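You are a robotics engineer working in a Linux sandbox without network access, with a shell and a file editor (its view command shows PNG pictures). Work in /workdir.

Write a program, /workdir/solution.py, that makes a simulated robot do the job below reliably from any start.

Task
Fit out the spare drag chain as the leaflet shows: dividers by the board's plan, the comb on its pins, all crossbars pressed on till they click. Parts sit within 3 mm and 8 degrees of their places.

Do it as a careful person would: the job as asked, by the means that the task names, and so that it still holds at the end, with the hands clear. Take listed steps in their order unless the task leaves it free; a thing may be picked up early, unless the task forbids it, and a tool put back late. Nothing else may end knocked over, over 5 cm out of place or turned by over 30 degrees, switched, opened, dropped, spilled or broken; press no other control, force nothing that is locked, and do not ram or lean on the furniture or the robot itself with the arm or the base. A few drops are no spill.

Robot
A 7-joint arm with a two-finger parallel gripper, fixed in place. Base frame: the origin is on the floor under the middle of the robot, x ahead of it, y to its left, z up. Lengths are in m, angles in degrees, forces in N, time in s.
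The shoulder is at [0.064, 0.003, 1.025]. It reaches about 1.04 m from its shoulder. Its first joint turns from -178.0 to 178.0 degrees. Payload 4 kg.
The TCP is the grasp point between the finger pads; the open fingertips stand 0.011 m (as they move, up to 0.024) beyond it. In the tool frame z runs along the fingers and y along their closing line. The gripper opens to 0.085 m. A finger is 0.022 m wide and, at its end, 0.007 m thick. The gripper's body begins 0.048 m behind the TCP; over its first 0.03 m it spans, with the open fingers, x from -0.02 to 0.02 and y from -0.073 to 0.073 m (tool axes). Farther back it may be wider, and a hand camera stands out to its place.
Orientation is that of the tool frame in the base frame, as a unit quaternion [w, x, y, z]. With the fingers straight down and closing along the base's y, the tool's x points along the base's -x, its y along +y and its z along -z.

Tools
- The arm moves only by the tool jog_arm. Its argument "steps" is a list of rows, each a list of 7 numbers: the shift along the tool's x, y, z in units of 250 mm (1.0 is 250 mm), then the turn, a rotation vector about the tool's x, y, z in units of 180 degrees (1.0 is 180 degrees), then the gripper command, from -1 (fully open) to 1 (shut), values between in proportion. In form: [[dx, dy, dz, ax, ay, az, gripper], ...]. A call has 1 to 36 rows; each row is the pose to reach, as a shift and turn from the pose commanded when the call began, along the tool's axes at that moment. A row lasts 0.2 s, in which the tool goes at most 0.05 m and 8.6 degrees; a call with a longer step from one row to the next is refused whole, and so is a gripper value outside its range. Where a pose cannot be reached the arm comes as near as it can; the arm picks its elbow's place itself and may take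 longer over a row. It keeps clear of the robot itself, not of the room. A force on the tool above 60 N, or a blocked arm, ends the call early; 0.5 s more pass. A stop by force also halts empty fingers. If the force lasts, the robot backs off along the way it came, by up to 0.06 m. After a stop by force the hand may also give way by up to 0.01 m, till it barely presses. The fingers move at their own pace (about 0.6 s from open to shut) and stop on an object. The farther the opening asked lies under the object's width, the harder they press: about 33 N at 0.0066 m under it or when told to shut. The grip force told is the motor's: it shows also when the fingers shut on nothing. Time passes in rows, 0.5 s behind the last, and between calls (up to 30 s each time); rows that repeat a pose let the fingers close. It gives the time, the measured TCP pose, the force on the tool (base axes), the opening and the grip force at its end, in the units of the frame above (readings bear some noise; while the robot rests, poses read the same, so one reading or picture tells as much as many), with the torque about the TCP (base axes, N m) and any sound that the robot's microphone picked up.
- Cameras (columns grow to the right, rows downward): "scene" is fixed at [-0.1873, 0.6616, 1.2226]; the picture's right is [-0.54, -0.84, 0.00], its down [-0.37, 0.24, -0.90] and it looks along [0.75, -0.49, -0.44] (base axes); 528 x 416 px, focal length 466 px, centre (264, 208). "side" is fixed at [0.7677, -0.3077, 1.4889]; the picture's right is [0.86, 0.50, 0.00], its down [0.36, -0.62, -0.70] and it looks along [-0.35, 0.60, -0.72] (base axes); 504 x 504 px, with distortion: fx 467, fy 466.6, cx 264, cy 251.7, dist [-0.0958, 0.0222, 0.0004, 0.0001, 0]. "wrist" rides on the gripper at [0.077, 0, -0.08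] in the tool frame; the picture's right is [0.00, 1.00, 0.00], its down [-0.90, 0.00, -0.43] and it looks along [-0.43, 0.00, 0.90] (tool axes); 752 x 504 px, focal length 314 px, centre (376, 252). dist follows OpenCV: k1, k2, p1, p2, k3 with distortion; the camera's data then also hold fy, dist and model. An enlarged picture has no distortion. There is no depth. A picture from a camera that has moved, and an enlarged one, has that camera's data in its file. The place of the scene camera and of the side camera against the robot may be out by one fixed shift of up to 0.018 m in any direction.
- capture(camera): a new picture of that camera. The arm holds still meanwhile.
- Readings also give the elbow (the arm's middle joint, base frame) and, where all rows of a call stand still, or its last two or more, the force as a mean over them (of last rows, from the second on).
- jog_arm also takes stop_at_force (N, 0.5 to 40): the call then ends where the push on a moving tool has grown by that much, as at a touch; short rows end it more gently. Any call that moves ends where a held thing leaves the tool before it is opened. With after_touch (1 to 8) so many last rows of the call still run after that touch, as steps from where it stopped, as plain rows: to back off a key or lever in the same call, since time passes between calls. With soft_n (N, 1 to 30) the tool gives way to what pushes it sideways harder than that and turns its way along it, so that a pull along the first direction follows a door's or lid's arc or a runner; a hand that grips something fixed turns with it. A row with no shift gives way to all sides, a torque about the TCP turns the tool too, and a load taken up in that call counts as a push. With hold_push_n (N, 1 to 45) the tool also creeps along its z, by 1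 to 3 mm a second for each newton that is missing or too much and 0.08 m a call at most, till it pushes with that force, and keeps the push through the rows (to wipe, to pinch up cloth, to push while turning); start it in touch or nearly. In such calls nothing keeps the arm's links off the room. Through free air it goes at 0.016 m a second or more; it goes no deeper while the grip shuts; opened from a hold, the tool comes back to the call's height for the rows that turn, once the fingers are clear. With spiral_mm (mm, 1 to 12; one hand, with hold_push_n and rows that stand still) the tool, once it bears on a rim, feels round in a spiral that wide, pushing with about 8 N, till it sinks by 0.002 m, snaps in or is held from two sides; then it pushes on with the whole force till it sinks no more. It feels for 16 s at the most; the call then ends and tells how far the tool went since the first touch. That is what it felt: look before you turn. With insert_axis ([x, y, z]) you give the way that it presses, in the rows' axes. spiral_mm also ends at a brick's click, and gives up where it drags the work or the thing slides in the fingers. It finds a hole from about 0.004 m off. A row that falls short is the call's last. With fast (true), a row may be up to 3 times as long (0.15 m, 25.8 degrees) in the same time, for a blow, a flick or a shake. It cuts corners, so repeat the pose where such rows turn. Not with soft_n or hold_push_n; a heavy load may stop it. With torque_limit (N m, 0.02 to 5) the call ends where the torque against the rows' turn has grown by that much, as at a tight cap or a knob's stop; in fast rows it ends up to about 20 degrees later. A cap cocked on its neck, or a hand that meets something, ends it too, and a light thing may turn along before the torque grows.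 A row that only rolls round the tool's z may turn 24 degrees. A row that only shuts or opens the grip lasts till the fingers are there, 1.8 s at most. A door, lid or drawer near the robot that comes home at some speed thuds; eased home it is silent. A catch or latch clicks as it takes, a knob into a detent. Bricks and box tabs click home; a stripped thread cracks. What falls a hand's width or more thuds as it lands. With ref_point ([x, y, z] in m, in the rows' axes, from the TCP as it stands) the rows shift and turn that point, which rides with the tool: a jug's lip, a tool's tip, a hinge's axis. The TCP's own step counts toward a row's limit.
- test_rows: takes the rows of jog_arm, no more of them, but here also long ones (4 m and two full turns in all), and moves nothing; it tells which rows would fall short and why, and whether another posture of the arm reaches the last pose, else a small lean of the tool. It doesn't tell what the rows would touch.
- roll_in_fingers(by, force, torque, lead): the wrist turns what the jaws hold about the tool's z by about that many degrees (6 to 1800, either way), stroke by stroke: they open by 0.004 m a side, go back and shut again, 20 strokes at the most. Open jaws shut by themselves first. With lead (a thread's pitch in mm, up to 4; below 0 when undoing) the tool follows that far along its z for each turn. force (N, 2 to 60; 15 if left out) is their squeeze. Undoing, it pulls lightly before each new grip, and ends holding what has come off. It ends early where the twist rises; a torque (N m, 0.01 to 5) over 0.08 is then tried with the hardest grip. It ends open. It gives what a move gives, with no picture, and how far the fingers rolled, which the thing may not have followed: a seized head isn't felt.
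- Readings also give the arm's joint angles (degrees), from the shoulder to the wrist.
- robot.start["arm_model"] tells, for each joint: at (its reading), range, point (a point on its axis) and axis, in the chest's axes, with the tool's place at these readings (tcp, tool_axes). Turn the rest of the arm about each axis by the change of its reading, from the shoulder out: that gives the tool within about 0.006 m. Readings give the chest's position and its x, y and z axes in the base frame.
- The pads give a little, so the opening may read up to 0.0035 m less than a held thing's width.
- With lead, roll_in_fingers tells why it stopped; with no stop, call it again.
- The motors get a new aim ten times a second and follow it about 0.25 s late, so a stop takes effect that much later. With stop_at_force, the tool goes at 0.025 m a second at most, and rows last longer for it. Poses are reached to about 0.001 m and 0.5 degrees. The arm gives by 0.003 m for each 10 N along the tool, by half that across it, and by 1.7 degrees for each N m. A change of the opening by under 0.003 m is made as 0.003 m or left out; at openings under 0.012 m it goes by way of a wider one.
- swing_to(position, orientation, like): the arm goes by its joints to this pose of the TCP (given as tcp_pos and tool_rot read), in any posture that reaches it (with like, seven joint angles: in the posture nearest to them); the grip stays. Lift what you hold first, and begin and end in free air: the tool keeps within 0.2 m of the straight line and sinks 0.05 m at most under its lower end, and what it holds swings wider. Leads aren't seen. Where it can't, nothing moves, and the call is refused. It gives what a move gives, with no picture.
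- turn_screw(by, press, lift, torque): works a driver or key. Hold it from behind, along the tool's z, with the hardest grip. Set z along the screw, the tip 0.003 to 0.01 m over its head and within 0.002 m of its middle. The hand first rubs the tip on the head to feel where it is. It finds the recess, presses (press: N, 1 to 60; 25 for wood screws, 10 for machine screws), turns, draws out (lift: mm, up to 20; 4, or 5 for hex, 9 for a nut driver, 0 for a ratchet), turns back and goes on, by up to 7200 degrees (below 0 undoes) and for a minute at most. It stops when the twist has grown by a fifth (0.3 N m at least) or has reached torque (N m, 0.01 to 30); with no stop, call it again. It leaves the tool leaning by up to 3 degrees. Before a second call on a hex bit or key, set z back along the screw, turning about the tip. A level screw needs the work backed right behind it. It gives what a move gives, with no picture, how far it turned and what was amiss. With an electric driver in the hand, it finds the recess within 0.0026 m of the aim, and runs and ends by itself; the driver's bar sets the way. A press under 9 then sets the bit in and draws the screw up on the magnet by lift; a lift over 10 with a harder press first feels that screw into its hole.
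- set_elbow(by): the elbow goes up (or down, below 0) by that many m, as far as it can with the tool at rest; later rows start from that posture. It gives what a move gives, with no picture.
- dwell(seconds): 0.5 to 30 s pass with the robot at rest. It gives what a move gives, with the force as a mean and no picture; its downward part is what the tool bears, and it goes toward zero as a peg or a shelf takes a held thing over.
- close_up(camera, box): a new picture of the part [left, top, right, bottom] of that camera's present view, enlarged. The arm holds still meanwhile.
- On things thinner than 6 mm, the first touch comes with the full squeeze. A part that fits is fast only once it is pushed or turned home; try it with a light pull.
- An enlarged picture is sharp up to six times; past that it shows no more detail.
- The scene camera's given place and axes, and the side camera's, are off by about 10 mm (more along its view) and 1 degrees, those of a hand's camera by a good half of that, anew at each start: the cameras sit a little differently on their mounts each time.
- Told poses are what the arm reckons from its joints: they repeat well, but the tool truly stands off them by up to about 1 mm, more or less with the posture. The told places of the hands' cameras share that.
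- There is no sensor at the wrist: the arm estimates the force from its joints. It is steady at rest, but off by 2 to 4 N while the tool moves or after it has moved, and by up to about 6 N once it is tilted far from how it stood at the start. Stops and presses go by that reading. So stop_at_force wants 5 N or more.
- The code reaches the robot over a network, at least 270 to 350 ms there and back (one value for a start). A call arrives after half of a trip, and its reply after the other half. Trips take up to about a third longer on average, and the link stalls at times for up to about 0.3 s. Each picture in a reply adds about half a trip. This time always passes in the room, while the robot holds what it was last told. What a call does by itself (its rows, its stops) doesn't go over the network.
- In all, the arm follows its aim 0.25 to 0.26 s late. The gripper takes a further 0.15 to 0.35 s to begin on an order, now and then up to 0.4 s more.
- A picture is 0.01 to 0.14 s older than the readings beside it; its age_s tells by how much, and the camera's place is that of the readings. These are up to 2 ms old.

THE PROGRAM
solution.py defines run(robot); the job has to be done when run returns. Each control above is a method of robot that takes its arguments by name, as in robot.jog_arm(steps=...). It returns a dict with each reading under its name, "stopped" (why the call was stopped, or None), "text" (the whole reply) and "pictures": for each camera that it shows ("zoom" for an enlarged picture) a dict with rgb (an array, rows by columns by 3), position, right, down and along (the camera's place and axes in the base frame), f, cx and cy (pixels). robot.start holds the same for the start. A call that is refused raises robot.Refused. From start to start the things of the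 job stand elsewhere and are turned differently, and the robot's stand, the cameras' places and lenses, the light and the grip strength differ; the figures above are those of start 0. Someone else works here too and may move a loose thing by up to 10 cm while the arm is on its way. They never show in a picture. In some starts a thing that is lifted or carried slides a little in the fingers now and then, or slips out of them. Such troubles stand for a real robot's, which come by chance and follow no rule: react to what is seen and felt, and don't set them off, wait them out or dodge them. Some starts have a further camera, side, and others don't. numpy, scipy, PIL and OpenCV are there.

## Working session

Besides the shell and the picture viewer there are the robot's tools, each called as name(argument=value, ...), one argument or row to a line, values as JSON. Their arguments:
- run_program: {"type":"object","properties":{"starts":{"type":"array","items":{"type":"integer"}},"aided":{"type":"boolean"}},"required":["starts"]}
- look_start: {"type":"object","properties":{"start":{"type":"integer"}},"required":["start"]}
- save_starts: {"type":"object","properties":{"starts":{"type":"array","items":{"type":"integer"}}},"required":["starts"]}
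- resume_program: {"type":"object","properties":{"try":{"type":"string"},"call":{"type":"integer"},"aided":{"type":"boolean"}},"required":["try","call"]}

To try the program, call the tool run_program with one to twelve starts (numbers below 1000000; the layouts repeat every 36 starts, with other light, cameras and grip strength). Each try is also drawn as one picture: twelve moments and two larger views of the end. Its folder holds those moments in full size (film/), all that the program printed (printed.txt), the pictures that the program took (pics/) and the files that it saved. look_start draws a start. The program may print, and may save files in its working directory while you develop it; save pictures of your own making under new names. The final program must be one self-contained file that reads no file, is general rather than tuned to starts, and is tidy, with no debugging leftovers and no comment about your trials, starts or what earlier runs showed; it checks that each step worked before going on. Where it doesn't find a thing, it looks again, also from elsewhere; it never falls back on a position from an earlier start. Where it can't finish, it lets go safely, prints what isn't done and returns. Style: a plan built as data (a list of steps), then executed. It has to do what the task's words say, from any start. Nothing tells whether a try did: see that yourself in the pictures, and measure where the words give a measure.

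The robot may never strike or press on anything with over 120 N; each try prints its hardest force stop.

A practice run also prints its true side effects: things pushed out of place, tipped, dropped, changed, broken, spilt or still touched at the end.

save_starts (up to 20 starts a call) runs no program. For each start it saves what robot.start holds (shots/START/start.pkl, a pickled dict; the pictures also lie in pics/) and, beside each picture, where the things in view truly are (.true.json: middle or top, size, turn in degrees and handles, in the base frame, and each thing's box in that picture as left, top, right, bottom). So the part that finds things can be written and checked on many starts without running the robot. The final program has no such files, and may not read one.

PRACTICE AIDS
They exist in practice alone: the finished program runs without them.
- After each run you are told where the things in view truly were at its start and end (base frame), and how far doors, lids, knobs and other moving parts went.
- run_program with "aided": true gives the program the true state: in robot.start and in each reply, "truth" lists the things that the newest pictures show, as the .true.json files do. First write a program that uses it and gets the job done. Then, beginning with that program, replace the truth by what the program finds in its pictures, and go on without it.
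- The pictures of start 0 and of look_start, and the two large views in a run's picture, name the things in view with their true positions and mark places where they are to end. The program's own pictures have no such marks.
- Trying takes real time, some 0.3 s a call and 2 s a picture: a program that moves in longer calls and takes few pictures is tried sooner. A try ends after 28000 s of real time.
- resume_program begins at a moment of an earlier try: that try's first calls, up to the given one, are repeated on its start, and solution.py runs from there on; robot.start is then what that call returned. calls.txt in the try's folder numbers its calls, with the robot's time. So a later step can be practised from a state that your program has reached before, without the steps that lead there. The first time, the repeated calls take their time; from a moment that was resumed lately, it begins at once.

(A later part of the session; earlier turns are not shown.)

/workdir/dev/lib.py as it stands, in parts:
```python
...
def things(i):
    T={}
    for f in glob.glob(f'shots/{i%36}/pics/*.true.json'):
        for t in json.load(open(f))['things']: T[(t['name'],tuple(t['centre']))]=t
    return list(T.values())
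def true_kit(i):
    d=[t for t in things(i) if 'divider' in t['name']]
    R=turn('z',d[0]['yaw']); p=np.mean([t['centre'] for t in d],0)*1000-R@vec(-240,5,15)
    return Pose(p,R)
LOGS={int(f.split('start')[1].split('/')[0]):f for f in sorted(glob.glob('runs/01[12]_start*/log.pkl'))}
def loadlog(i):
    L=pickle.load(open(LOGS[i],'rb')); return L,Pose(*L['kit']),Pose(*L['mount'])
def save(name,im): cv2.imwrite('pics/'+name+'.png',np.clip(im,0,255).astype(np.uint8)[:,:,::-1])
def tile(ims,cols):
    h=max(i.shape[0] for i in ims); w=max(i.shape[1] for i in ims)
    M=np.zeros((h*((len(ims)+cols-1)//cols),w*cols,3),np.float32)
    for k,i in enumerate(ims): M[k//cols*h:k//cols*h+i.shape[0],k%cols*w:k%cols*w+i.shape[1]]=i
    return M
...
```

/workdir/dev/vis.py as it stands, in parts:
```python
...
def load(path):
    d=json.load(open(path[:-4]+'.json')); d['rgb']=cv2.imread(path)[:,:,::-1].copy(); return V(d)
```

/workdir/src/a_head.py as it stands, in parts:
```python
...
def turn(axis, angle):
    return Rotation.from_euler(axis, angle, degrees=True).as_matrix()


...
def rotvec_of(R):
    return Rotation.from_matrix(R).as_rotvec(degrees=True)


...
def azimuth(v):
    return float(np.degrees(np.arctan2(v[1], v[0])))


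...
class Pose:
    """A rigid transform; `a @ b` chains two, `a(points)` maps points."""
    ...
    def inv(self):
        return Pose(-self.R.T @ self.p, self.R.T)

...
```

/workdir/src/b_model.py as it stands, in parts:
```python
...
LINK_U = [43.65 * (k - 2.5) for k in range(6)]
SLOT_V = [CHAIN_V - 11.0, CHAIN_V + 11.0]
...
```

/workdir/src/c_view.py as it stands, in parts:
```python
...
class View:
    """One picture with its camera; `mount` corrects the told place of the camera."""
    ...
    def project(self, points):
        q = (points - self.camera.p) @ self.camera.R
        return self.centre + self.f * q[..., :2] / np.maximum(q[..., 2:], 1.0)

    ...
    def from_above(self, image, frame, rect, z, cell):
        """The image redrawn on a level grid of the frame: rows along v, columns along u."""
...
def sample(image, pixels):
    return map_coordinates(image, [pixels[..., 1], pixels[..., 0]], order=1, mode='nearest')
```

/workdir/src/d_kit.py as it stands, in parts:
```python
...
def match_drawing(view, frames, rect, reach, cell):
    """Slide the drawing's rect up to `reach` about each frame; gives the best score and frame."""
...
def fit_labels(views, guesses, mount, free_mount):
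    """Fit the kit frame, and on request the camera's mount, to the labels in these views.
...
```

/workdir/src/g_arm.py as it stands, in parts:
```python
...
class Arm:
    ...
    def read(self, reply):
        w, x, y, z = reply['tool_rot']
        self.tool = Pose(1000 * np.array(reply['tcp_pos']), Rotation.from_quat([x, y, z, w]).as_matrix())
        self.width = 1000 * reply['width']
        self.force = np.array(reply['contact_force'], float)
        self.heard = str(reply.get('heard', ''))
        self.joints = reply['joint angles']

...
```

```bash
cd /workdir; cat src/d_kit.py src/g_arm.py; cat dev/lib.py dev/e6.py dev/mont.py
```

```text
# ---------------------------------------------------------------- finding the board

def kit_drawing(rect, cell):
    """How the board looks from above in the blue channel, whatever its plan."""
    fine = 4
    u, v = np.meshgrid((np.arange(fine * len(np.arange(rect[0], rect[1], cell))) - 1.5) * cell / fine + rect[0],
                       (np.arange(fine * len(np.arange(rect[2], rect[3], cell))) - 1.5) * cell / fine + rect[2])
    drawing = np.full(u.shape, 125.0, np.float32)
    patches = [(PLATE, 140), (CHAIN, 45), (LABEL, 200), (NAME_TAG, 180)]
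    patches += [(cell_rect(link, row), 55) for link, row in product(range(6), range(2))]
    for (u0, u1, v0, v1), shade in patches:
        drawing[(u >= u0) & (u < u1) & (v >= v0) & (v < v1)] = shade
    return cv2.resize(drawing, None, fx=1 / fine, fy=1 / fine, interpolation=cv2.INTER_AREA)


def fine_detail(image, cell):
    """Local contrast alone: large light and dark areas and the exposure drop out."""
    image = np.sqrt(image + 5)
    detail = image - cv2.GaussianBlur(image, (0, 0), 10.0 / cell)
    return detail / np.sqrt(cv2.GaussianBlur(detail ** 2, (0, 0), 20.0 / cell) + 0.5)


def match_drawing(view, frames, rect, reach, cell):
    """Slide the drawing's rect up to `reach` about each frame; gives the best score and frame."""
    reach = cell * round(reach / cell)
    wide = (rect[0] - reach, rect[1] + reach, rect[2] - reach, rect[3] + reach)
    drawing = fine_detail(kit_drawing(rect, cell), cell)
    blue = cv2.GaussianBlur(view.rgb[..., 2], (0, 0), 0.8)
    best = (-1.0, frames[0])
    for frame in frames:
        drawn, seen = view.from_above(blue, frame, wide, LABEL_Z, cell)
        drawn[~seen] = blue.mean()
        detail = fine_detail(drawn, cell) + (np.indices(drawn.shape).sum(0) % 2 * 0.2).astype(np.float32)
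        scores = cv2.matchTemplate(detail, drawing, cv2.TM_CCOEFF_NORMED)
        _, score, _, (column, row) = cv2.minMaxLoc(scores)
        if score > best[0]:
            best = (score, frame @ Pose((column * cell - reach, row * cell - reach, 0)))
    return best


def spot_kit(view, near, reach):
    """Search a picture for the board at any turn; gives the score and the rough kit frame."""
    rect = (-90.0, 155.0, -150.0, 30.0)
    _, frame = match_drawing(view, [Pose(near, turn('z', yaw)) for yaw in range(0, 360, 5)], rect, reach, 5.0)
    return match_drawing(view, [frame @ Pose(R=turn('z', yaw)) for yaw in range(-4, 5)], rect, 12.0, 2.5)


def label_edges():
    """Points on the printed edges of the labels, and the directions from light to dark there."""
    points, normals = [], []
    rects = [(LABEL, 1), (NAME_TAG, 1)] + [(cell_rect(*cell), -1) for cell in product(range(6), range(2))]
    for (u0, u1, v0, v1), sign in rects:
        for u in np.linspace(u0 + 3, u1 - 3, int((u1 - u0) / 6)):
            points += [(u, v0, LABEL_Z), (u, v1, LABEL_Z)]
            normals += [(0, -sign, 0), (0, sign, 0)]
        for v in np.linspace(v0 + 3, v1 - 3, int((v1 - v0) / 4)):
            points += [(u0, v, LABEL_Z), (u1, v, LABEL_Z)]
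            normals += [(-sign, 0, 0), (sign, 0, 0)]
    return np.array(points, float), np.array(normals, float)


def measure_edges(view, kit, reach):
    """Find the labels' edges near where the kit frame puts them.

    Gives kit points, the pixels at which they are seen and the directions across them."""
    points, normals = label_edges()
    offsets = np.linspace(-reach, reach, 31)
    along = np.cross(normals, UP)
    grid = (points[:, None, None] + offsets[:, None, None] * normals[:, None, None]
            + np.linspace(-1.5, 1.5, 5)[:, None] * along[:, None, None])
    pixels = view.project(kit(grid))
    profile = sample(cv2.GaussianBlur(view.rgb[..., 2], (0, 0), 0.8), pixels).mean(2)
    drop = np.maximum(profile[:, :-2] - profile[:, 2:], 0)
    weight = np.maximum(drop - 0.6 * drop.max(1, keepdims=True), 0) + 1e-9
    offset = weight @ offsets[1:-1] / weight.sum(1)
    spread = np.sqrt((weight * (offsets[1:-1] - offset[:, None]) ** 2).sum(1) / weight.sum(1))
    light, dark = profile[:, :8].mean(1), profile[:, -8:].mean(1)
    good = (view.inside(pixels).all((1, 2)) & (light > 1.1 * dark) & (light > 0.4 * np.percentile(light, 90))
            & (np.abs(offset) < 0.75 * reach) & (spread < 0.35 * reach))
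    found = points[good] + offset[good, None] * normals[good]
    seen = view.project(kit(found))
    tangent = view.project(kit(found + along[good])) - seen
    across = tangent[:, ::-1] * (1, -1) / np.linalg.norm(tangent, axis=1, keepdims=True)
    return points[good], seen, across


def fit_labels(views, guesses, mount, free_mount):
    """Fit the kit frame, and on request the camera's mount, to the labels in these views.

    Each view has its own first guess of the frame. Gives the frame, the mount and, for each
    view, the share of the label's edge points that agree."""
    kit, start = guesses[0], mount
    prior = vec(*[8.0] * 3, *[1.0] * 3) if free_mount else np.full(6, 1e-3)

    def state(x):
        return guesses[0] @ Pose(x[:3], turn('z', x[3])), start.nudged(x[4:] * prior)

    def misfits(x, edges):
        kit, mount = state(x)
        out = []
        for view, (points, seen, across) in zip(views, edges):
            view.camera = view.told @ mount
            depth = (kit(points) - view.camera.p) @ view.camera.R[:, 2]
            out.append(((view.project(kit(points)) - seen) * across).sum(1) * depth / view.f)
        return out

    x = np.zeros(10)
    for stage, reach in enumerate((3.5, 2.5, 2.0)):
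        edges = [measure_edges(view, kit if stage else guess, reach) for view, guess in zip(views, guesses)]
        x = least_squares(lambda x: np.concatenate(misfits(x, edges) + [0.01 * x[:4], 0.3 * x[4:]]),
                          x, loss='soft_l1', f_scale=0.3).x
        kit, mount = state(x)
        errors = misfits(x, edges)
    total = len(label_edges()[0])
    return kit, mount, [np.sum(np.abs(e) < 0.8) / total for e in errors]


# ---------------------------------------------------------------- the arm

CAMERA_IN_TOOL = Pose((77.0, 0.0, -80.7), turn('y', -25.5))
FULL_OPENING = 85.0


class Arm:
    """Moves in absolute poses, and keeps track of what the arm can reach."""

    def __init__(self, robot):
        self.robot = robot
        self.opening = FULL_OPENING
        self.read(robot.start)
        self.aim = self.tool
        model = robot.start['arm_model']
        joints = 1000 * np.array(model['point'])
        self.shoulder = vec(*joints[0][:2], joints[1][2]) + 1000 * np.array(robot.start['chest position'])
        self.upper_arm = np.linalg.norm(joints[3] - joints[1])
        self.forearm = np.linalg.norm(joints[5] - joints[3])
        self.hand = np.linalg.norm(1000 * np.array(model['tcp']) - joints[5])

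    def read(self, reply):
        w, x, y, z = reply['tool_rot']
        self.tool = Pose(1000 * np.array(reply['tcp_pos']), Rotation.from_quat([x, y, z, w]).as_matrix())
        self.width = 1000 * reply['width']
        self.force = np.array(reply['contact_force'], float)
        self.heard = str(reply.get('heard', ''))
        self.joints = reply['joint angles']

    def bearing(self, point):
        return azimuth(point - self.shoulder)

    def heading(self, pose):
        """The side on which the hand camera stands; 0 is away from the robot."""
        level = pose.R[:, 0] + np.cross(UP, pose.R[:, 1])
        return wrap(azimuth(level) - self.bearing(pose.p))

    def strain(self, pose):
        """0 for an easy pose, 1 and more for one at or past the arm's limits."""
        to_wrist = pose.p - self.hand * pose.R[:, 2] - self.shoulder
        span = np.linalg.norm(to_wrist)
        stretch = (span / (self.upper_arm + self.forearm) - 0.93) / 0.05
        if stretch >= 1:
            return stretch
        lift = np.arccos(np.clip((self.upper_arm ** 2 + span ** 2 - self.forearm ** 2)
                                 / (2 * self.upper_arm * span), -1, 1))
        side = np.cross(to_wrist, UP)
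        side /= np.linalg.norm(side)
        forearm = to_wrist - spin(np.degrees(lift) * side) @ to_wrist * self.upper_arm / span
        bend = angle_between(forearm, pose.R[:, 2]) * np.sign(np.cross(pose.R[:, 2], forearm) @ side)
        return max(0.0, stretch, (330 - span) / 60, (30 - bend) / 18, (bend - 100) / 12,
                   (abs(self.heading(pose)) - 120) / 35)

    def swing(self, goal):
        """Go by the joints into the plain elbow-up posture."""
        x, y, z, w = Rotation.from_matrix(goal.R).as_quat()
        like = [-0.0 + self.bearing(goal.p), 20.0, 0.0, 80.0, 0.0, 70.0, self.heading(goal)]
        reply = self.robot.swing_to(position=(goal.p / 1000).tolist(), orientation=[w, x, y, z], like=like)
        self.read(reply)
        self.aim = self.tool

    def path(self, goal, pace):
        """Poses from the present aim to the goal; the wrist never rolls through its end stop."""
        start = self.aim
        roll = (self.heading(goal) - self.heading(start)
                + wrap(self.bearing(goal.p) - self.bearing(start.p)))
        lean = rotvec_of((turn('z', roll) @ start.R).T @ goal.R)
        count = int(max(np.linalg.norm(goal.p - start.p) / pace, (abs(roll) + np.linalg.norm(lean)) / 8)) + 1
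        return [Pose(start.p + t * (goal.p - start.p), turn('z', t * roll) @ start.R @ spin(t * lean))
                for t in np.arange(1, count + 1) / count]

    def follow(self, poses, pushing=False, **options):
        """Run through the poses; False if the arm was stopped or fell short.

        In free air the measured pose then serves as the aim; while pushing, the two differ."""
        grip = float(np.clip(1 - 2 * self.opening / FULL_OPENING, -1, 1))
        for first in range(0, len(poses), 20):
            chunk = poses[first:first + 20]
            steps = [self.aim.inv() @ pose for pose in chunk]
            rows = [[*(step.p / 250).tolist(), *(rotvec_of(step.R) / 180).tolist(), grip] for step in steps]
            reply = self.robot.jog_arm(steps=rows, **options)
            self.read(reply)
            if reply['stopped'] or 'out of reach' in reply['text']:
                self.aim = self.tool
                return False
            self.aim = chunk[-1]
        if not pushing:
            self.aim = self.tool
        return True

    def go(self, *goals, pace=45.0, settle=1, **options):
        start, poses = self.aim, []
        for goal in goals:
            poses += self.path(goal, pace)
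            self.aim = goal
        self.aim = start
        return self.follow(poses + poses[-1:] * settle, **options)

    def set_opening(self, opening, pushing=False):
        self.opening = opening
        self.follow([self.aim] * 3, pushing)

    def viewpoint(self, target, distance, heading, pitch):
        """The tool pose at which the target lies a little above the middle of the hand's picture."""
        R = turn('z', self.bearing(target) + heading) @ turn('y', pitch) @ DOWN
        sight = R @ CAMERA_IN_TOOL.R @ turn('y', 12) @ UP
        return Pose(target - distance * sight - R @ CAMERA_IN_TOOL.p, R)

import glob,time,pickle,json,os,sys
exec(''.join(open(f).read() for f in sorted(glob.glob('src/[a-z]_*.py'))))
def things(i):
    T={}
    for f in glob.glob(f'shots/{i%36}/pics/*.true.json'):
        for t in json.load(open(f))['things']: T[(t['name'],tuple(t['centre']))]=t
    return list(T.values())
def true_kit(i):
    d=[t for t in things(i) if 'divider' in t['name']]
    R=turn('z',d[0]['yaw']); p=np.mean([t['centre'] for t in d],0)*1000-R@vec(-240,5,15)
    return Pose(p,R)
LOGS={int(f.split('start')[1].split('/')[0]):f for f in sorted(glob.glob('runs/01[12]_start*/log.pkl'))}
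def loadlog(i):
    L=pickle.load(open(LOGS[i],'rb')); return L,Pose(*L['kit']),Pose(*L['mount'])
def save(name,im): cv2.imwrite('pics/'+name+'.png',np.clip(im,0,255).astype(np.uint8)[:,:,::-1])
def tile(ims,cols):
    h=max(i.shape[0] for i in ims); w=max(i.shape[1] for i in ims)
    M=np.zeros((h*((len(ims)+cols-1)//cols),w*cols,3),np.float32)
    for k,i in enumerate(ims): M[k//cols*h:k//cols*h+i.shape[0],k%cols*w:k%cols*w+i.shape[1]]=i
    return M
def pic(path,mount=Pose()):
    d=json.load(open(path[:-4]+'.json')); d['rgb']=cv2.imread(path)[:,:,::-1].copy(); return View(d,mount)
import pickle
def run(robot):
    arm=Arm(robot); log={}
    def pic(tag,box=None):
        p=robot.capture(camera='wrist')['pictures']['wrist'] if box is None else robot.close_up(camera='wrist',box=[float(b) for b in box])['pictures']['zoom']
        log[tag]=p; return p
    def go(g,tag=''):
        ok=arm.go(g); ok or print(tag,'short',arm.strain(g),arm.joints)
    hints=[spot_kit(View(p),(300,0,750),750) for p in robot.start['pictures'].values()]
    sc,F=max(hints,key=lambda h:h[0])
    arm.go(Pose((*arm.tool.p[:2],1110),arm.tool.R))
    az=arm.bearing(F((40,-80,0))) if sc>0.5 else arm.bearing(arm.tool.p)
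    arm.swing(Pose(arm.shoulder*(1,1,0)+turn('z',az)@vec(430,0,1110),turn('z',az)@turn('y',-20)@DOWN))
    v=View(pic('over')); sc2,kit=spot_kit(v,vec(*v.camera.p[:2],750),500); print('score',sc,sc2)
    views=[];guesses=[]
    for k,(h,t) in enumerate([(0,-15),(75,-5),(0,12),(-75,-5)]):
        go(arm.viewpoint(kit((40,-85,0)),240,h,t),f'cal{k}')
        v=View(pic(f'cal{k}',[376-250,10,376+250,345])); views.append(v)
        s,g=match_drawing(v,[kit@Pose(R=turn('z',y)) for y in np.arange(-2,2.1,1)],(-70,150,-150,-35),25,1.0); guesses.append(g)
    kit,mount,share=fit_labels(views,guesses,Pose(),True)
    print('kit',np.round(kit.p,2),azimuth(kit.R[:,0]),'mount',np.round(mount.p,2),np.round(rotvec_of(mount.R),2),np.round(share,2))
    log['kit']=(kit.p,kit.R); log['mount']=(mount.p,mount.R)
    def kview(u,v,h,yaw,t):
        R=kit.R@turn('z',yaw)@turn('y',t)@DOWN; return Pose(kit((u,v,h))-R@CAMERA_IN_TOOL.p,R)
    go(kview(30,-110,400,90,-20),'survey'); pic('survey')
    go(kview(-100,50,240,90,-20),'left'); pic('left',[226,140,526,340]); pic('left_full')
    go(kview(100,50,240,90,-20),'right'); pic('right',[226,140,526,340]); pic('right_full')
    go(kview(220,-60,260,90,-20),'barsA'); pic('barsA',[76,0,676,400])
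    go(kview(300,-20,240,150,-10),'barsB'); pic('barsB',[76,0,676,400])
    go(kview(-120,-100,240,90,-10),'combA'); pic('combA',[126,0,626,335])
    go(kview(-200,-110,240,150,0),'combB'); pic('combB',[126,0,626,335])
    pickle.dump(log,open('log.pkl','wb'))
import sys,cv2,numpy as np
out=sys.argv[1]; cols=int(sys.argv[2]); sc=float(sys.argv[3]); fs=sys.argv[4:]
ims=[]
for f in fs:
    im=cv2.imread(f); im=cv2.resize(im,None,fx=sc,fy=sc,interpolation=cv2.INTER_AREA if sc<1 else cv2.INTER_CUBIC)
    cv2.putText(im,f.split('/')[-1][:-4],(3,14),0,0.5,(0,0,255),1); ims.append(im)
h=max(i.shape[0] for i in ims); w=max(i.shape[1] for i in ims)
M=np.zeros((h*((len(ims)+cols-1)//cols),w*cols,3),np.uint8)
for k,i in enumerate(ims): M[k//cols*h:k//cols*h+i.shape[0],k%cols*w:k%cols*w+i.shape[1]]=i
cv2.imwrite(out,M)
```

```bash
cd /workdir; cat dev/base.py dev/e3.py dev/e5.py; nproc; free -g; python3 -c "
import json,glob
for f in glob.glob('shots/7/pics/*.true.json')[:1]:
    d=json.load(open(f)); print(d.keys())
    for t in d['things']: print(t)
"
```

```text
import numpy as np, cv2, pickle
from scipy.spatial.transform import Rotation as Rot
def q2R(q): return Rot.from_quat([q[1],q[2],q[3],q[0]]).as_matrix()
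def R2q(R):
    x,y,z,w=Rot.from_matrix(R).as_quat(); return [w,x,y,z]
def Rz(d): return Rot.from_euler('z',d,degrees=True).as_matrix()
def Ry(d): return Rot.from_euler('y',d,degrees=True).as_matrix()
def Rx(d): return Rot.from_euler('x',d,degrees=True).as_matrix()
D=np.diag([1.,-1,-1])
B=np.array([0.495,0.339,0.749]); Q=Rz(-45)
B=B+Q@np.array([0,-0.0003,0])
def W(u,v,z): return B+Q@np.array([u,v,z])/1000
KNOWN={'stopped','text','time_s','tcp_pos','tool_rot','contact_force','ft_torque','width','gripper_force','joint angles','elbow','chest position','chest axes','truth','pictures',"joints allow a turn about the tool's z of"}
class Arm:
    def __init__(s,robot):
        s.r=robot; s.g=-1.; s.take(robot.start); s.sync()
    def take(s,o):
        s.o=o; s.p=np.array(o['tcp_pos']); s.R=q2R(o['tool_rot']); return o
    def sync(s): s.cp=s.p.copy(); s.cR=s.R.copy()
    def show(s,tag=''):
        o=s.o
        print(tag,'p',np.round((s.p-B)@Q*1000,1),'e',np.round((s.p-s.cp)@Q*1000,1),np.round(Rot.from_matrix(s.cR.T@s.R).as_rotvec(degrees=True),1),'F',np.round(np.array(o.get('contact_force'))@Q,1),'w',o.get('width'),o.get('gripper_force'),o['stopped'] or '',{k:v for k,v in o.items() if k not in KNOWN} or '')
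    def swing(s,p,R,like):
        s.take(s.r.swing_to(position=[float(x) for x in p],orientation=[float(x) for x in R2q(R)],like=like)); s.cp=np.array(p); s.cR=R
    def go(s,p=None,R=None,w=None,step=0.04,hold=0,tag=None,**kw):
        R=s.cR if R is None else R; p=s.cp if p is None else np.array(p,float)
        if w is not None: s.g=float(np.clip(1-2*w/85,-1,1))
        while True:
            d=s.cR.T@(p-s.cp); rv=Rot.from_matrix(s.cR.T@R).as_rotvec(degrees=True)
            n=int(max(1,np.ceil(np.linalg.norm(d)/step),np.ceil(np.linalg.norm(rv)/8)))
            m=min(n,36-hold)
            rows=[list(d*i/n/0.25)+list(rv*i/n/180)+[s.g] for i in range(1,m+1)]
            rows+= [rows[-1]]*hold
            o=s.take(s.r.jog_arm(steps=[[float(x) for x in r] for r in rows],**kw))
            s.cp=s.cp+s.cR@d*m/n; s.cR=s.cR@Rot.from_rotvec(rv*m/n,degrees=True).as_matrix()
            if o['stopped'] or any('reach' in k for k in o): s.show('STOP '+(tag or '')); s.sync(); return o
            if m==n:
                if tag: s.show(tag)
                return o
    def truth(s,name):
        o=s.r.capture(camera='wrist')
        for t in o.get('truth',[]):
            P=np.array(t['centre'])
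            if name in t['name'] and np.linalg.norm(P-s.p)<0.06: print('   truth',np.round((P-B)@Q*1000,1),t['yaw']+45,t['tilt'])
    def ext(s,cam,size=60):
        p=s.r.capture(camera=cam)['pictures'][cam]; q=s.p-p['position']
        u=p['cx']+p['f']*(q@p['right'])/(q@p['along']); v=p['cy']+p['f']*(q@p['down'])/(q@p['along'])
        s.r.close_up(camera=cam,box=[u-size,v-size,u+size,v+size])
def run(robot):
    a=Arm(robot)
    R=Q@Rz(0)@D
    a.swing(W(-215,5,200),R,[60,20,0,80,0,80,-90])
    a.go(W(-215,5,70),w=16,hold=2,tag='above')
    a.truth('divider')
    a.go(W(-215,5,31-13+24),step=0.01,hold=2,tag='down')
    a.go(w=0,hold=2,tag='shut')
    a.go(W(-215,5,100),step=0.01,hold=2,tag='up')
    a.truth('divider'); robot.close_up(camera='wrist',box=[276,230,476,364]); a.ext('scene')
    a.go(W(-109.1,51,100),hold=1)
    a.go(W(-109.1,51,42+20.5+4),hold=2,step=0.01,tag='hover')
    a.truth('divider'); robot.close_up(camera='wrist',box=[226,190,526,390])
    for z in [1,-1,-3,-5,-7,-9,-11]:
        a.go(W(-109.1,51,42+20.5+z),hold=2,tag=f'z{z}')
    a.truth('divider')
    a.go(W(-109.1,51,42+20.5-5),hold=2,tag='back')
    a.go(w=13,hold=2,tag='open')
    a.go(W(-109.1,51,100),step=0.01)
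    a.truth('divider')
    # crossbar
    R=Q@Rz(90)@D
    a.go(W(204.5,70.5,100),R,w=30)
    a.go(W(204.5,70.5,26),step=0.01,hold=2,tag='bar down')
    a.go(w=0,hold=2,tag='shut')
    a.go(W(204.5,70.5,100),step=0.01,hold=2,tag='up')
    a.truth('crossbar'); a.ext('side')
    a.go(W(109.1,40,100),hold=1)
    a.go(W(109.1,40,26+46.2+9),hold=2,step=0.01,tag='hover')
    a.truth('crossbar')
    for z in [5,3,1,-1,-3,-5,-7,-9]:
        a.go(W(109.1,40,26+46.2+z),hold=2,tag=f'z{z}')
    a.truth('crossbar')
    a.go(W(109.1,40,26+46.2),hold=2,tag='back')
    a.go(w=26,hold=2,tag='open')
    a.go(W(109.1,40,120),step=0.01)
    a.truth('crossbar')
    # comb
    R=Q@Rz(-124+270)@D
    a.go(W(-69,-179,120),R,w=30)
    a.go(W(-69,-179,-9+6+24),step=0.01,hold=2,tag='comb down')
    a.go(w=0,hold=2,tag='shut')
    a.go(W(-69,-179,120),step=0.01,hold=2,tag='up')
    a.truth('comb'); a.ext('scene')
    a.go(W(-149,40,120),Q@Rz(90)@D,hold=1)
    a.go(W(-149,40,30+32+4),hold=2,step=0.01,tag='hover')
    a.truth('comb')
    for z in [31,28,24,20,18,16,14,12,10,8]:
        a.go(W(-149,40,30+z),hold=2,tag=f'z{z}')
    a.truth('comb')
    a.go(W(-149,40,30+16),hold=2,tag='back')
    a.go(w=22,hold=2,tag='open')
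    a.go(W(-149,40,120),step=0.01)
    a.truth('comb')
def run(robot):
    a=Arm(robot); a.g=1.
    R=Q@D
    a.cR=R; a.cp=W(-215,5,100)
    log=[]
    def snap(size,dz=0):
        p=robot.capture(camera='scene')['pictures']['scene']; q=a.p+[0,0,dz]-p['position']
        u=p['cx']+p['f']*(q@p['right'])/(q@p['along']); v=p['cy']+p['f']*(q@p['down'])/(q@p['along'])
        log.append((a.p,a.R,robot.close_up(camera='scene',box=[u-size,max(0,v-size),u+size,v+size])['pictures']['zoom']))
    a.go([0.3,0.35,0.90],Rz(57)@Rx(-28)@D,hold=2,tag='show'); snap(40); snap(120,0.08)
    a.go([0.3,0.35,0.90],Rz(-33)@Ry(28)@D,hold=2,tag='show'); snap(40); snap(120,0.08)
    pickle.dump(log,open('log.pkl','wb'))
    a.go(W(-109.1,51,100),R,hold=1)
    for du,dv in [(0,0.8),(0,-0.8),(0,1.3),(0,-1.3),(0,1.8),(0,-1.8),(2,0),(-0.7,0),(3,0),(-1.7,0),(4,0),(-2.7,0)]:
        a.go(W(-109.1+du,51+dv,66),hold=2,step=0.01)
        a.go(W(-109.1+du,51+dv,56),hold=2,step=0.001,tag=f'{du} {dv}')
        a.go(W(-109.1+du,51+dv,66),step=0.005)
    a.truth('divider')
2
               total        used        free      shared  buff/cache   available
Mem:               3           0           3           0           0           3
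Swap:              0           0           0
dict_keys(['time_s', 'things'])
{'name': 'yellow divider', 'centre': [0.336, 0.484, 0.764], 'size': [0.024, 0.004, 0.031], 'yaw': -45.0, 'tilt': 0, 'foot_top_z': [0.749, 0.78]}
{'name': 'yellow divider', 'centre': [0.301, 0.52, 0.764], 'size': [0.024, 0.004, 0.031], 'yaw': -45.0, 'tilt': 0, 'foot_top_z': [0.749, 0.78]}
{'name': 'yellow divider', 'centre': [0.276, 0.424, 0.764], 'size': [0.024, 0.004, 0.031], 'yaw': -45.0, 'tilt': 0, 'foot_top_z': [0.749, 0.78]}
{'name': 'yellow divider', 'centre': [0.24, 0.46, 0.764], 'size': [0.024, 0.004, 0.031], 'yaw': -45.0, 'tilt': 0, 'foot_top_z': [0.749, 0.78]}
{'name': 'yellow divider', 'centre': [0.216, 0.364, 0.764], 'size': [0.024, 0.004, 0.031], 'yaw': -45.0, 'tilt': 0, 'foot_top_z': [0.749, 0.78]}
{'name': 'yellow divider', 'centre': [0.18, 0.4, 0.764], 'size': [0.024, 0.004, 0.031], 'yaw': -45.0, 'tilt': 0, 'foot_top_z': [0.749, 0.78]}
{'name': 'strain relief comb', 'centre': [0.247, 0.303, 0.762], 'size': [0.016, 0.054, 0.026], 'yaw': 128.0, 'tilt': 0, 'foot_top_z': [0.749, 0.775]}
{'name': 'blue crossbar', 'centre': [0.619, 0.173, 0.754], 'size': [0.016, 0.076, 0.011], 'yaw': -45.0, 'tilt': 0, 'foot_top_z': [0.749, 0.76], 'box': [576, 228, 625, 280]}
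{'name': 'blue crossbar', 'centre': [0.702, 0.206, 0.754], 'size': [0.016, 0.076, 0.011], 'yaw': -101.0, 'tilt': 19, 'foot_top_z': [0.74, 0.768], 'box': [581, 288, 634, 333]}
{'name': 'blue crossbar', 'centre': [0.789, 0.133, 0.745], 'size': [0.016, 0.076, 0.011], 'yaw': -34.0, 'tilt': 0, 'foot_top_z': [0.74, 0.751], 'box': [528, 348, 556, 374]}
{'name': 'blue crossbar', 'centre': [0.527, 0.081, 0.754], 'size': [0.016, 0.076, 0.011], 'yaw': -45.0, 'tilt': 0, 'foot_top_z': [0.749, 0.76], 'box': [512, 144, 568, 207]}
{'name': 'blue crossbar', 'centre': [0.555, 0.053, 0.754], 'size': [0.016, 0.076, 0.011], 'yaw': -45.0, 'tilt': 0, 'foot_top_z': [0.749, 0.76], 'box': [481, 172, 536, 231]}
{'name': 'blue crossbar', 'centre': [0.679, 0.043, 0.745], 'size': [0.016, 0.076, 0.011], 'yaw': -42.0, 'tilt': 0, 'foot_top_z': [0.74, 0.751], 'box': [456, 271, 505, 315]}
{'name': 'green hose plug', 'centre': [0.786, 0.071, 0.747], 'size': [0.014, 0.014, 0.062], 'yaw': -45.0, 'tilt': 90, 'foot_top_z': [0.74, 0.754]}
{'name': 'green hose plug', 'centre': [0.818, 0.039, 0.747], 'size': [0.014, 0.014, 0.062], 'yaw': -45.0, 'tilt': 90, 'foot_top_z': [0.74, 0.754], 'box': [451, 361, 479, 386]}
{'name': 'red hose plug', 'centre': [0.849, 0.008, 0.747], 'size': [0.014, 0.014, 0.062], 'yaw': -45.0, 'tilt': 90, 'foot_top_z': [0.74, 0.754], 'box': [428, 376, 457, 400]}
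```

View /workdir/start0/pics/000_side.png

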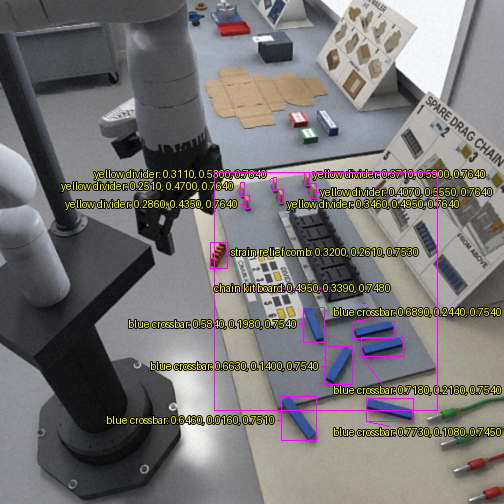

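```bash
cd /workdir; cat > dev/t2.py <<'E'
exec(open('dev/lib.py').read())
ims=[]
for i in [7,20,23,27]:
    L,kit,mount=loadlog(i)
    row=[]
    for tag,rect in (('left',(-170,-40,15,65)),('right',(10,140,15,65))):
        v=View(L[tag],mount)
        im,seen=v.from_above(v.rgb,kit,rect,20.5,0.2)
        im=np.clip(255*(im/255)**0.6,0,255).astype(np.uint8).copy()
        for u in LINK_U:
            for s in SLOT_V:
                p=lambda a,b:(int(round((a-rect[0])/0.2)),int(round((b-rect[2])/0.2)))
                for a in (-12.4,12.4):
                    for b in (-2.4,2.4):
                        cv2.circle(im,p(u+a,s+b),1,(255,0,0),-1)
        ims.append(im[::-1])
save('t2',tile(ims,2))
E
python3 dev/t2.py
```

```text
(no output)
```

View /workdir/pics/t2.png

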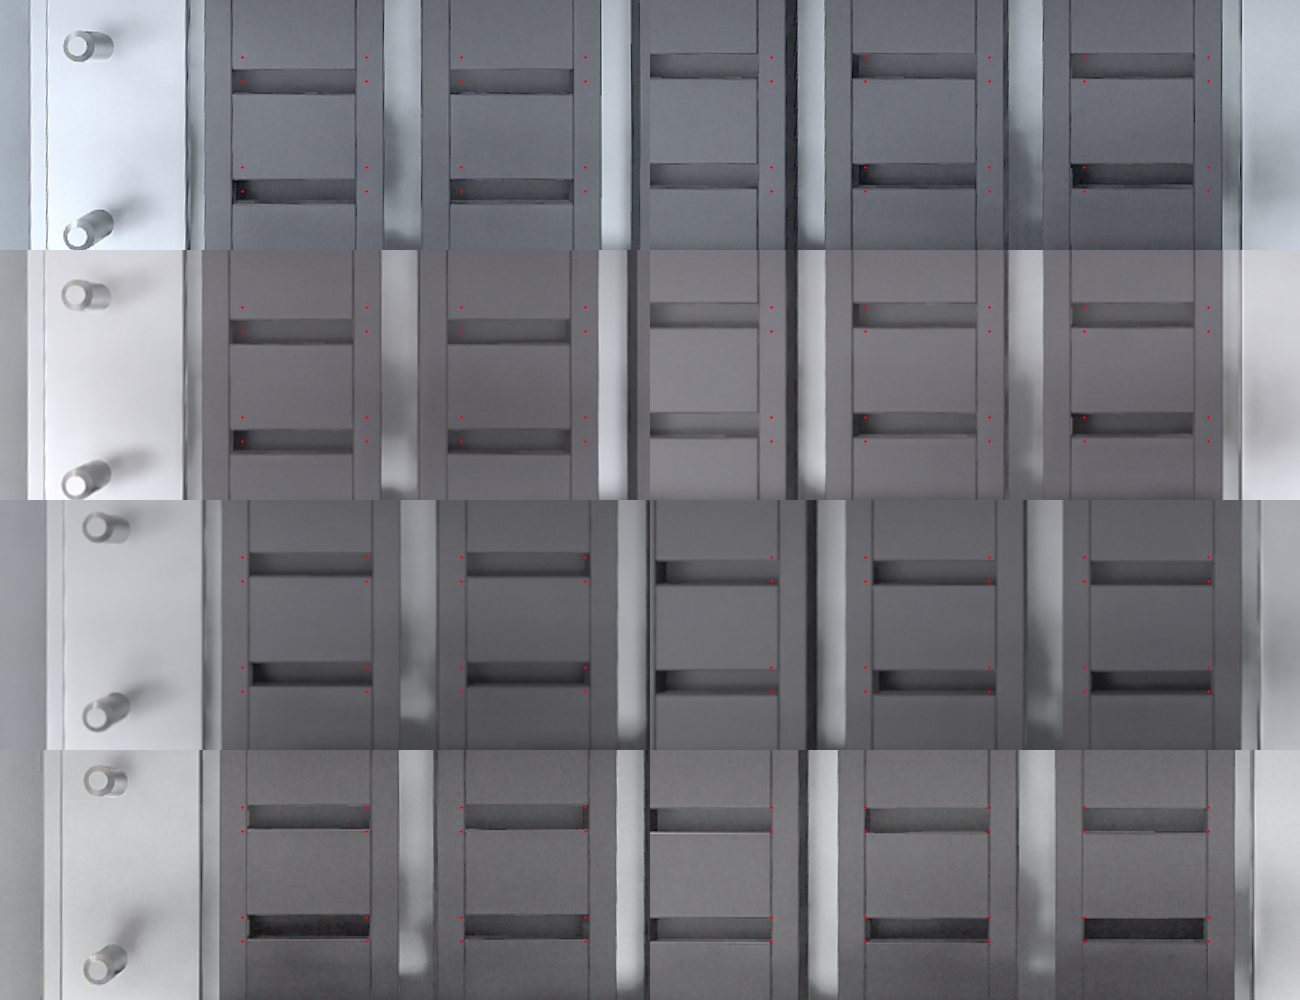

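```bash
cd /workdir; grep -l dist shots/*/pics/*wrist.json | wc -l; grep -l '"dist"' shots/*/pics/*scene.json | wc -l; cat > dev/t2.py <<'E'
exec(open('dev/lib.py').read())
def slot_offset(v,kit,links):
    g=cv2.GaussianBlur(v.rgb.mean(2),(0,0),0.8); g=np.log(g+10)
    off=np.arange(-4,4.01,0.05); out=[]
    # u: dark lines
    P=np.array([[LINK_U[k]+s*12.4,y,20.5] for k in links for s in(-1,1) for y in np.arange(20,60,1.)])
    pr=np.array([sample(g,v.project(kit(P+(o,0,0)))).mean() for o in off])
    r=pr[:-16]+pr[16:]-2*pr[8:-8]; du=off[8:-8][r.argmax()]
    P=np.array([[LINK_U[k]+x+du,y,20.5] for k in links for y in SLOT_V for x in np.arange(-10,10.1,1.)])
    f=lambda o:sample(g,v.project(kit(P+(0,o,0)))).mean()
    r=[f(o-2.9)-f(o-2.1)+f(o+2.9)-f(o+2.1) for o in off]
    return np.round([du,off[np.argmax(r)]],2)
for i in sorted(LOGS):
    L,kit,mount=loadlog(i)
    if 'combA' not in L: continue
    tags=['cal0','cal1','cal2','cal3','survey','barsA','combA','combB','barsB']
    vs=[View(L[t],mount) for t in tags]
    gs=[match_drawing(v,[kit@Pose(R=turn('z',y)) for y in (-1,0,1)],(-70,150,-150,-35),6,1.0)[1] if t.startswith('cal') or t=='survey' else kit for v,t in zip(vs,tags)]
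    k2,m2,sh=fit_labels(vs,[kit]*len(vs),Pose(),True)
    T=true_kit(i)
    print(i,'yaw',round(azimuth(k2.R[:,0]),2),np.round(T.inv()(k2.p),1),np.round(m2.p,1),np.round(rotvec_of(m2.R),2),np.round(sh,2),slot_offset(View(L['left'],m2),k2,[0,1]),slot_offset(View(L['right'],m2),k2,[4,5]))
E
python3 dev/t2.py
```

```text
0
0
0 yaw -44.99 [ 0.3 -0.3  0.5] [-4.3  2.2 -9.1] [ 0.33 -0.22 -0.82] [0.99 0.98 0.99 0.99 0.9  0.83 0.63 0.51 0.03] [ 0.05 -0.35] [-0.1  -0.35]
4 yaw -44.95 [-1.   0.   0.6] [ 4.4  5.  -5.4] [0.37 0.06 0.44] [1.   1.   1.   0.97 0.97 0.77 0.68 0.51 0.02] [-0.45 -0.1 ] [-0.7   0.05]
7 yaw -44.88 [-0.6 -0.7 -0.1] [ 5.9 -2.8 -2.7] [-0.33 -0.03 -0.08] [1.   1.   1.   1.   0.97 0.75 0.66 0.53 0.02] [ 0.3  -0.25] [-0.25 -0.4 ]
8 yaw -45.05 [ 0.6  0.1 -0.4] [ 1.9 -1.5 -2.1] [-0.2  -0.53 -0.05] [1.   0.99 1.   1.   0.94 0.8  0.62 0.5  0.02] [-0.35  0.1 ] [-0.25  0.15]
11 yaw -44.98 [-1.4  0.5  0.3] [ 2.6 -0.3 -6.6] [0.34 0.47 0.51] [0.98 0.99 0.99 0.98 0.91 0.74 0.69 0.51 0.02] [-0.05  0.05] [-0.15 -0.25]
14 yaw -45.01 [-0.2  0.7 -0.4] [ 2.   0.7 10.6] [-0.09 -0.3   0.39] [0.92 0.87 0.93 0.89 0.94 0.72 0.52 0.42 0.01] [-0.25  0.1 ] [-0.15  0.1 ]
20 yaw -90.01 [ 0.1 -0.3 -0.3] [1.4 1.2 8. ] [ 0.24 -0.22 -0.37] [0.96 0.9  0.96 0.93 0.96 0.69 0.57 0.46 0.  ] [-0.25 -0.2 ] [-0.15 -0.  ]
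23 yaw -45.03 [-0.7  0.1  0.9] [ 1.3 -1.1  6.3] [-0.02  0.46  0.35] [0.98 0.98 0.98 0.95 0.97 0.7  0.62 0.51 0.  ] [-0.25 -0.15] [-0.15 -0.15]
27 yaw -44.81 [-2.1 -0.5 -0.6] [ -5.4  -2.8 -10.2] [0.03 0.57 0.05] [0.93 0.93 0.92 0.93 0.88 0.75 0.63 0.49 0.03] [0.65 0.5 ] [-0.3  -0.05]
35 yaw -45.03 [ 0.1  0.8 -0. ] [ 1.3 -0.5 -4.9] [-0.8  -0.17  0.36] [0.96 0.97 0.94 0.96 0.64 0.8  0.6  0.48 0.02] [ 0.3 -0.2] [-0.25 -0.1 ]
```

```bash
cd /workdir; ls runs/007_start0/pics | head -80 | tr '\n' ' '; python3 dev/mont.py pics/m.png 2 0.9 runs/007_start0/pics/015*.png runs/007_start0/pics/016*.png runs/007_start0/pics/042*.png runs/007_start0/pics/070*.png
```

```text
000_scene.json 000_scene.png 000_side.json 000_side.png 000_wrist.json 000_wrist.png 004_wrist.json 004_wrist.png 009_wrist.json 009_wrist.png 010_zoom.json 010_zoom.png 011_zoom.json 011_zoom.png 015_wrist.json 015_wrist.png 016_zoom.json 016_zoom.png 026_wrist.json 026_wrist.png 031_wrist.json 031_wrist.png 038_wrist.json 038_wrist.png 039_zoom.json 039_zoom.png 042_wrist.json 042_wrist.png 053_wrist.json 053_wrist.png 058_wrist.json 058_wrist.png 065_wrist.json 065_wrist.png 066_zoom.json 066_zoom.png 070_wrist.json 070_wrist.png 084_wrist.json 084_wrist.png 089_wrist.json 089_wrist.png 
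```

View /workdir/pics/m.png

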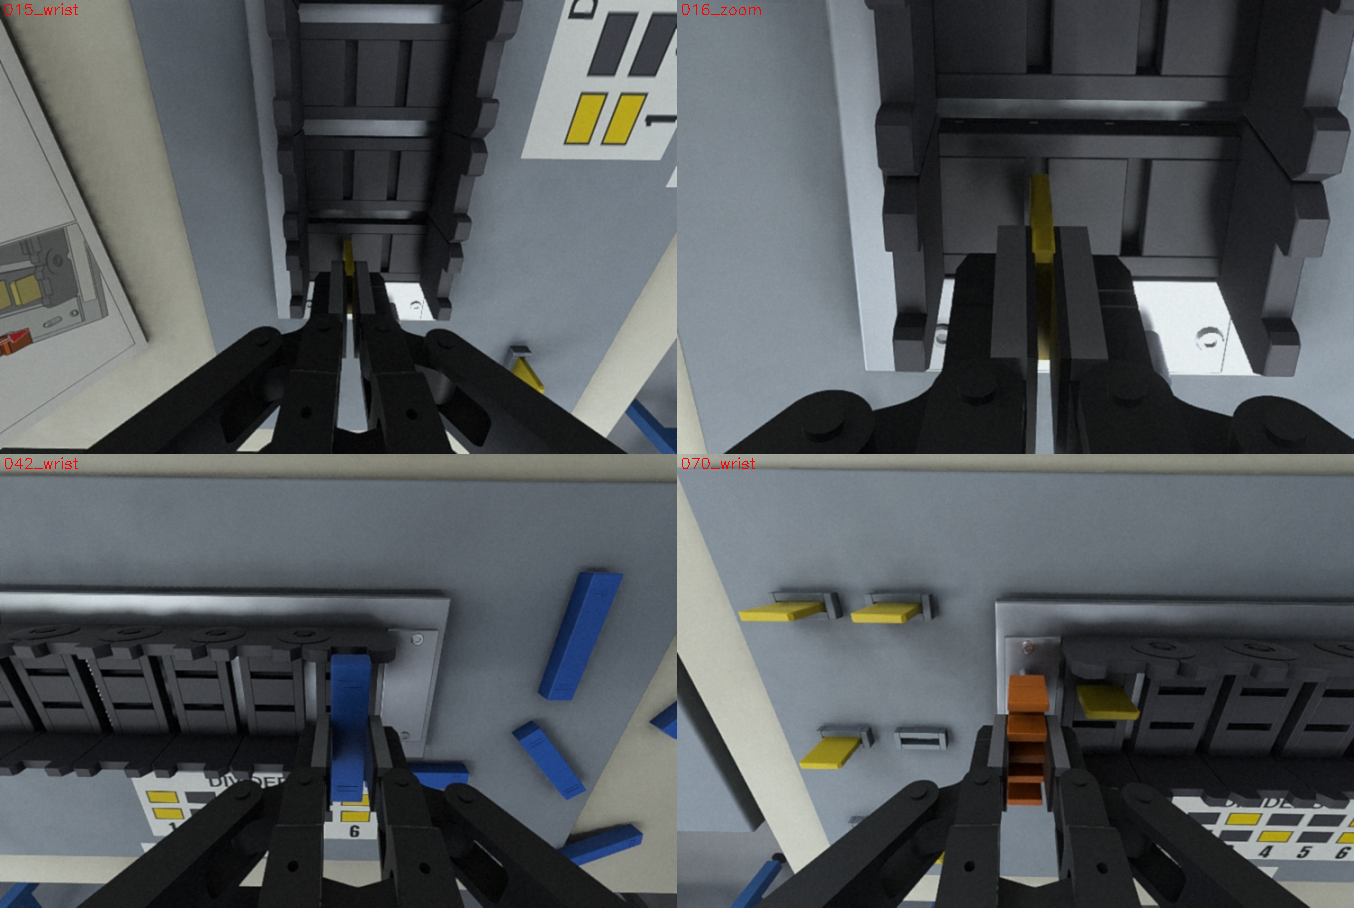

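```bash
cd /workdir; cat > dev/t3.py <<'E'
exec(open('dev/lib.py').read())
ims=[]
def crop(v,p,r=40):
    c=v.project(np.array(p)); d=(np.array(p)-v.camera.p)@v.camera.R[:,2]; s=r*v.f/d
    M=np.array([[160/s,0,160-c[0]*160/s],[0,160/s,160-c[1]*160/s]])
    return cv2.warpAffine(v.rgb,M,(320,320),flags=cv2.INTER_CUBIC)
for i,tags in [(23,['combA','combB']),(20,['combA','combB']),(7,['combA','combB'])]:
    L,kit,mount=loadlog(i)
    c=[t for t in things(i) if 'comb' in t['name']][0]
    for t in tags: ims.append(crop(View(L[t],mount),1000*np.array(c['centre'])))
for i in (14,35):
    L,kit,mount=loadlog(i)
    for c in things(i):
        if 'crossbar' in c['name'] and c['tilt']>60:
            for t in ('barsA','barsB'): ims.append(crop(View(L[t],mount),1000*np.array(c['centre']),50))
for f in ['011','066']:
    im=cv2.imread(f'runs/007_start0/pics/{f}_zoom.png')[:,:,::-1]; ims.append(cv2.resize(im,(320,320)))
save('t3',tile(ims,4))
E
python3 dev/t3.py
```

```text
(no output)
```

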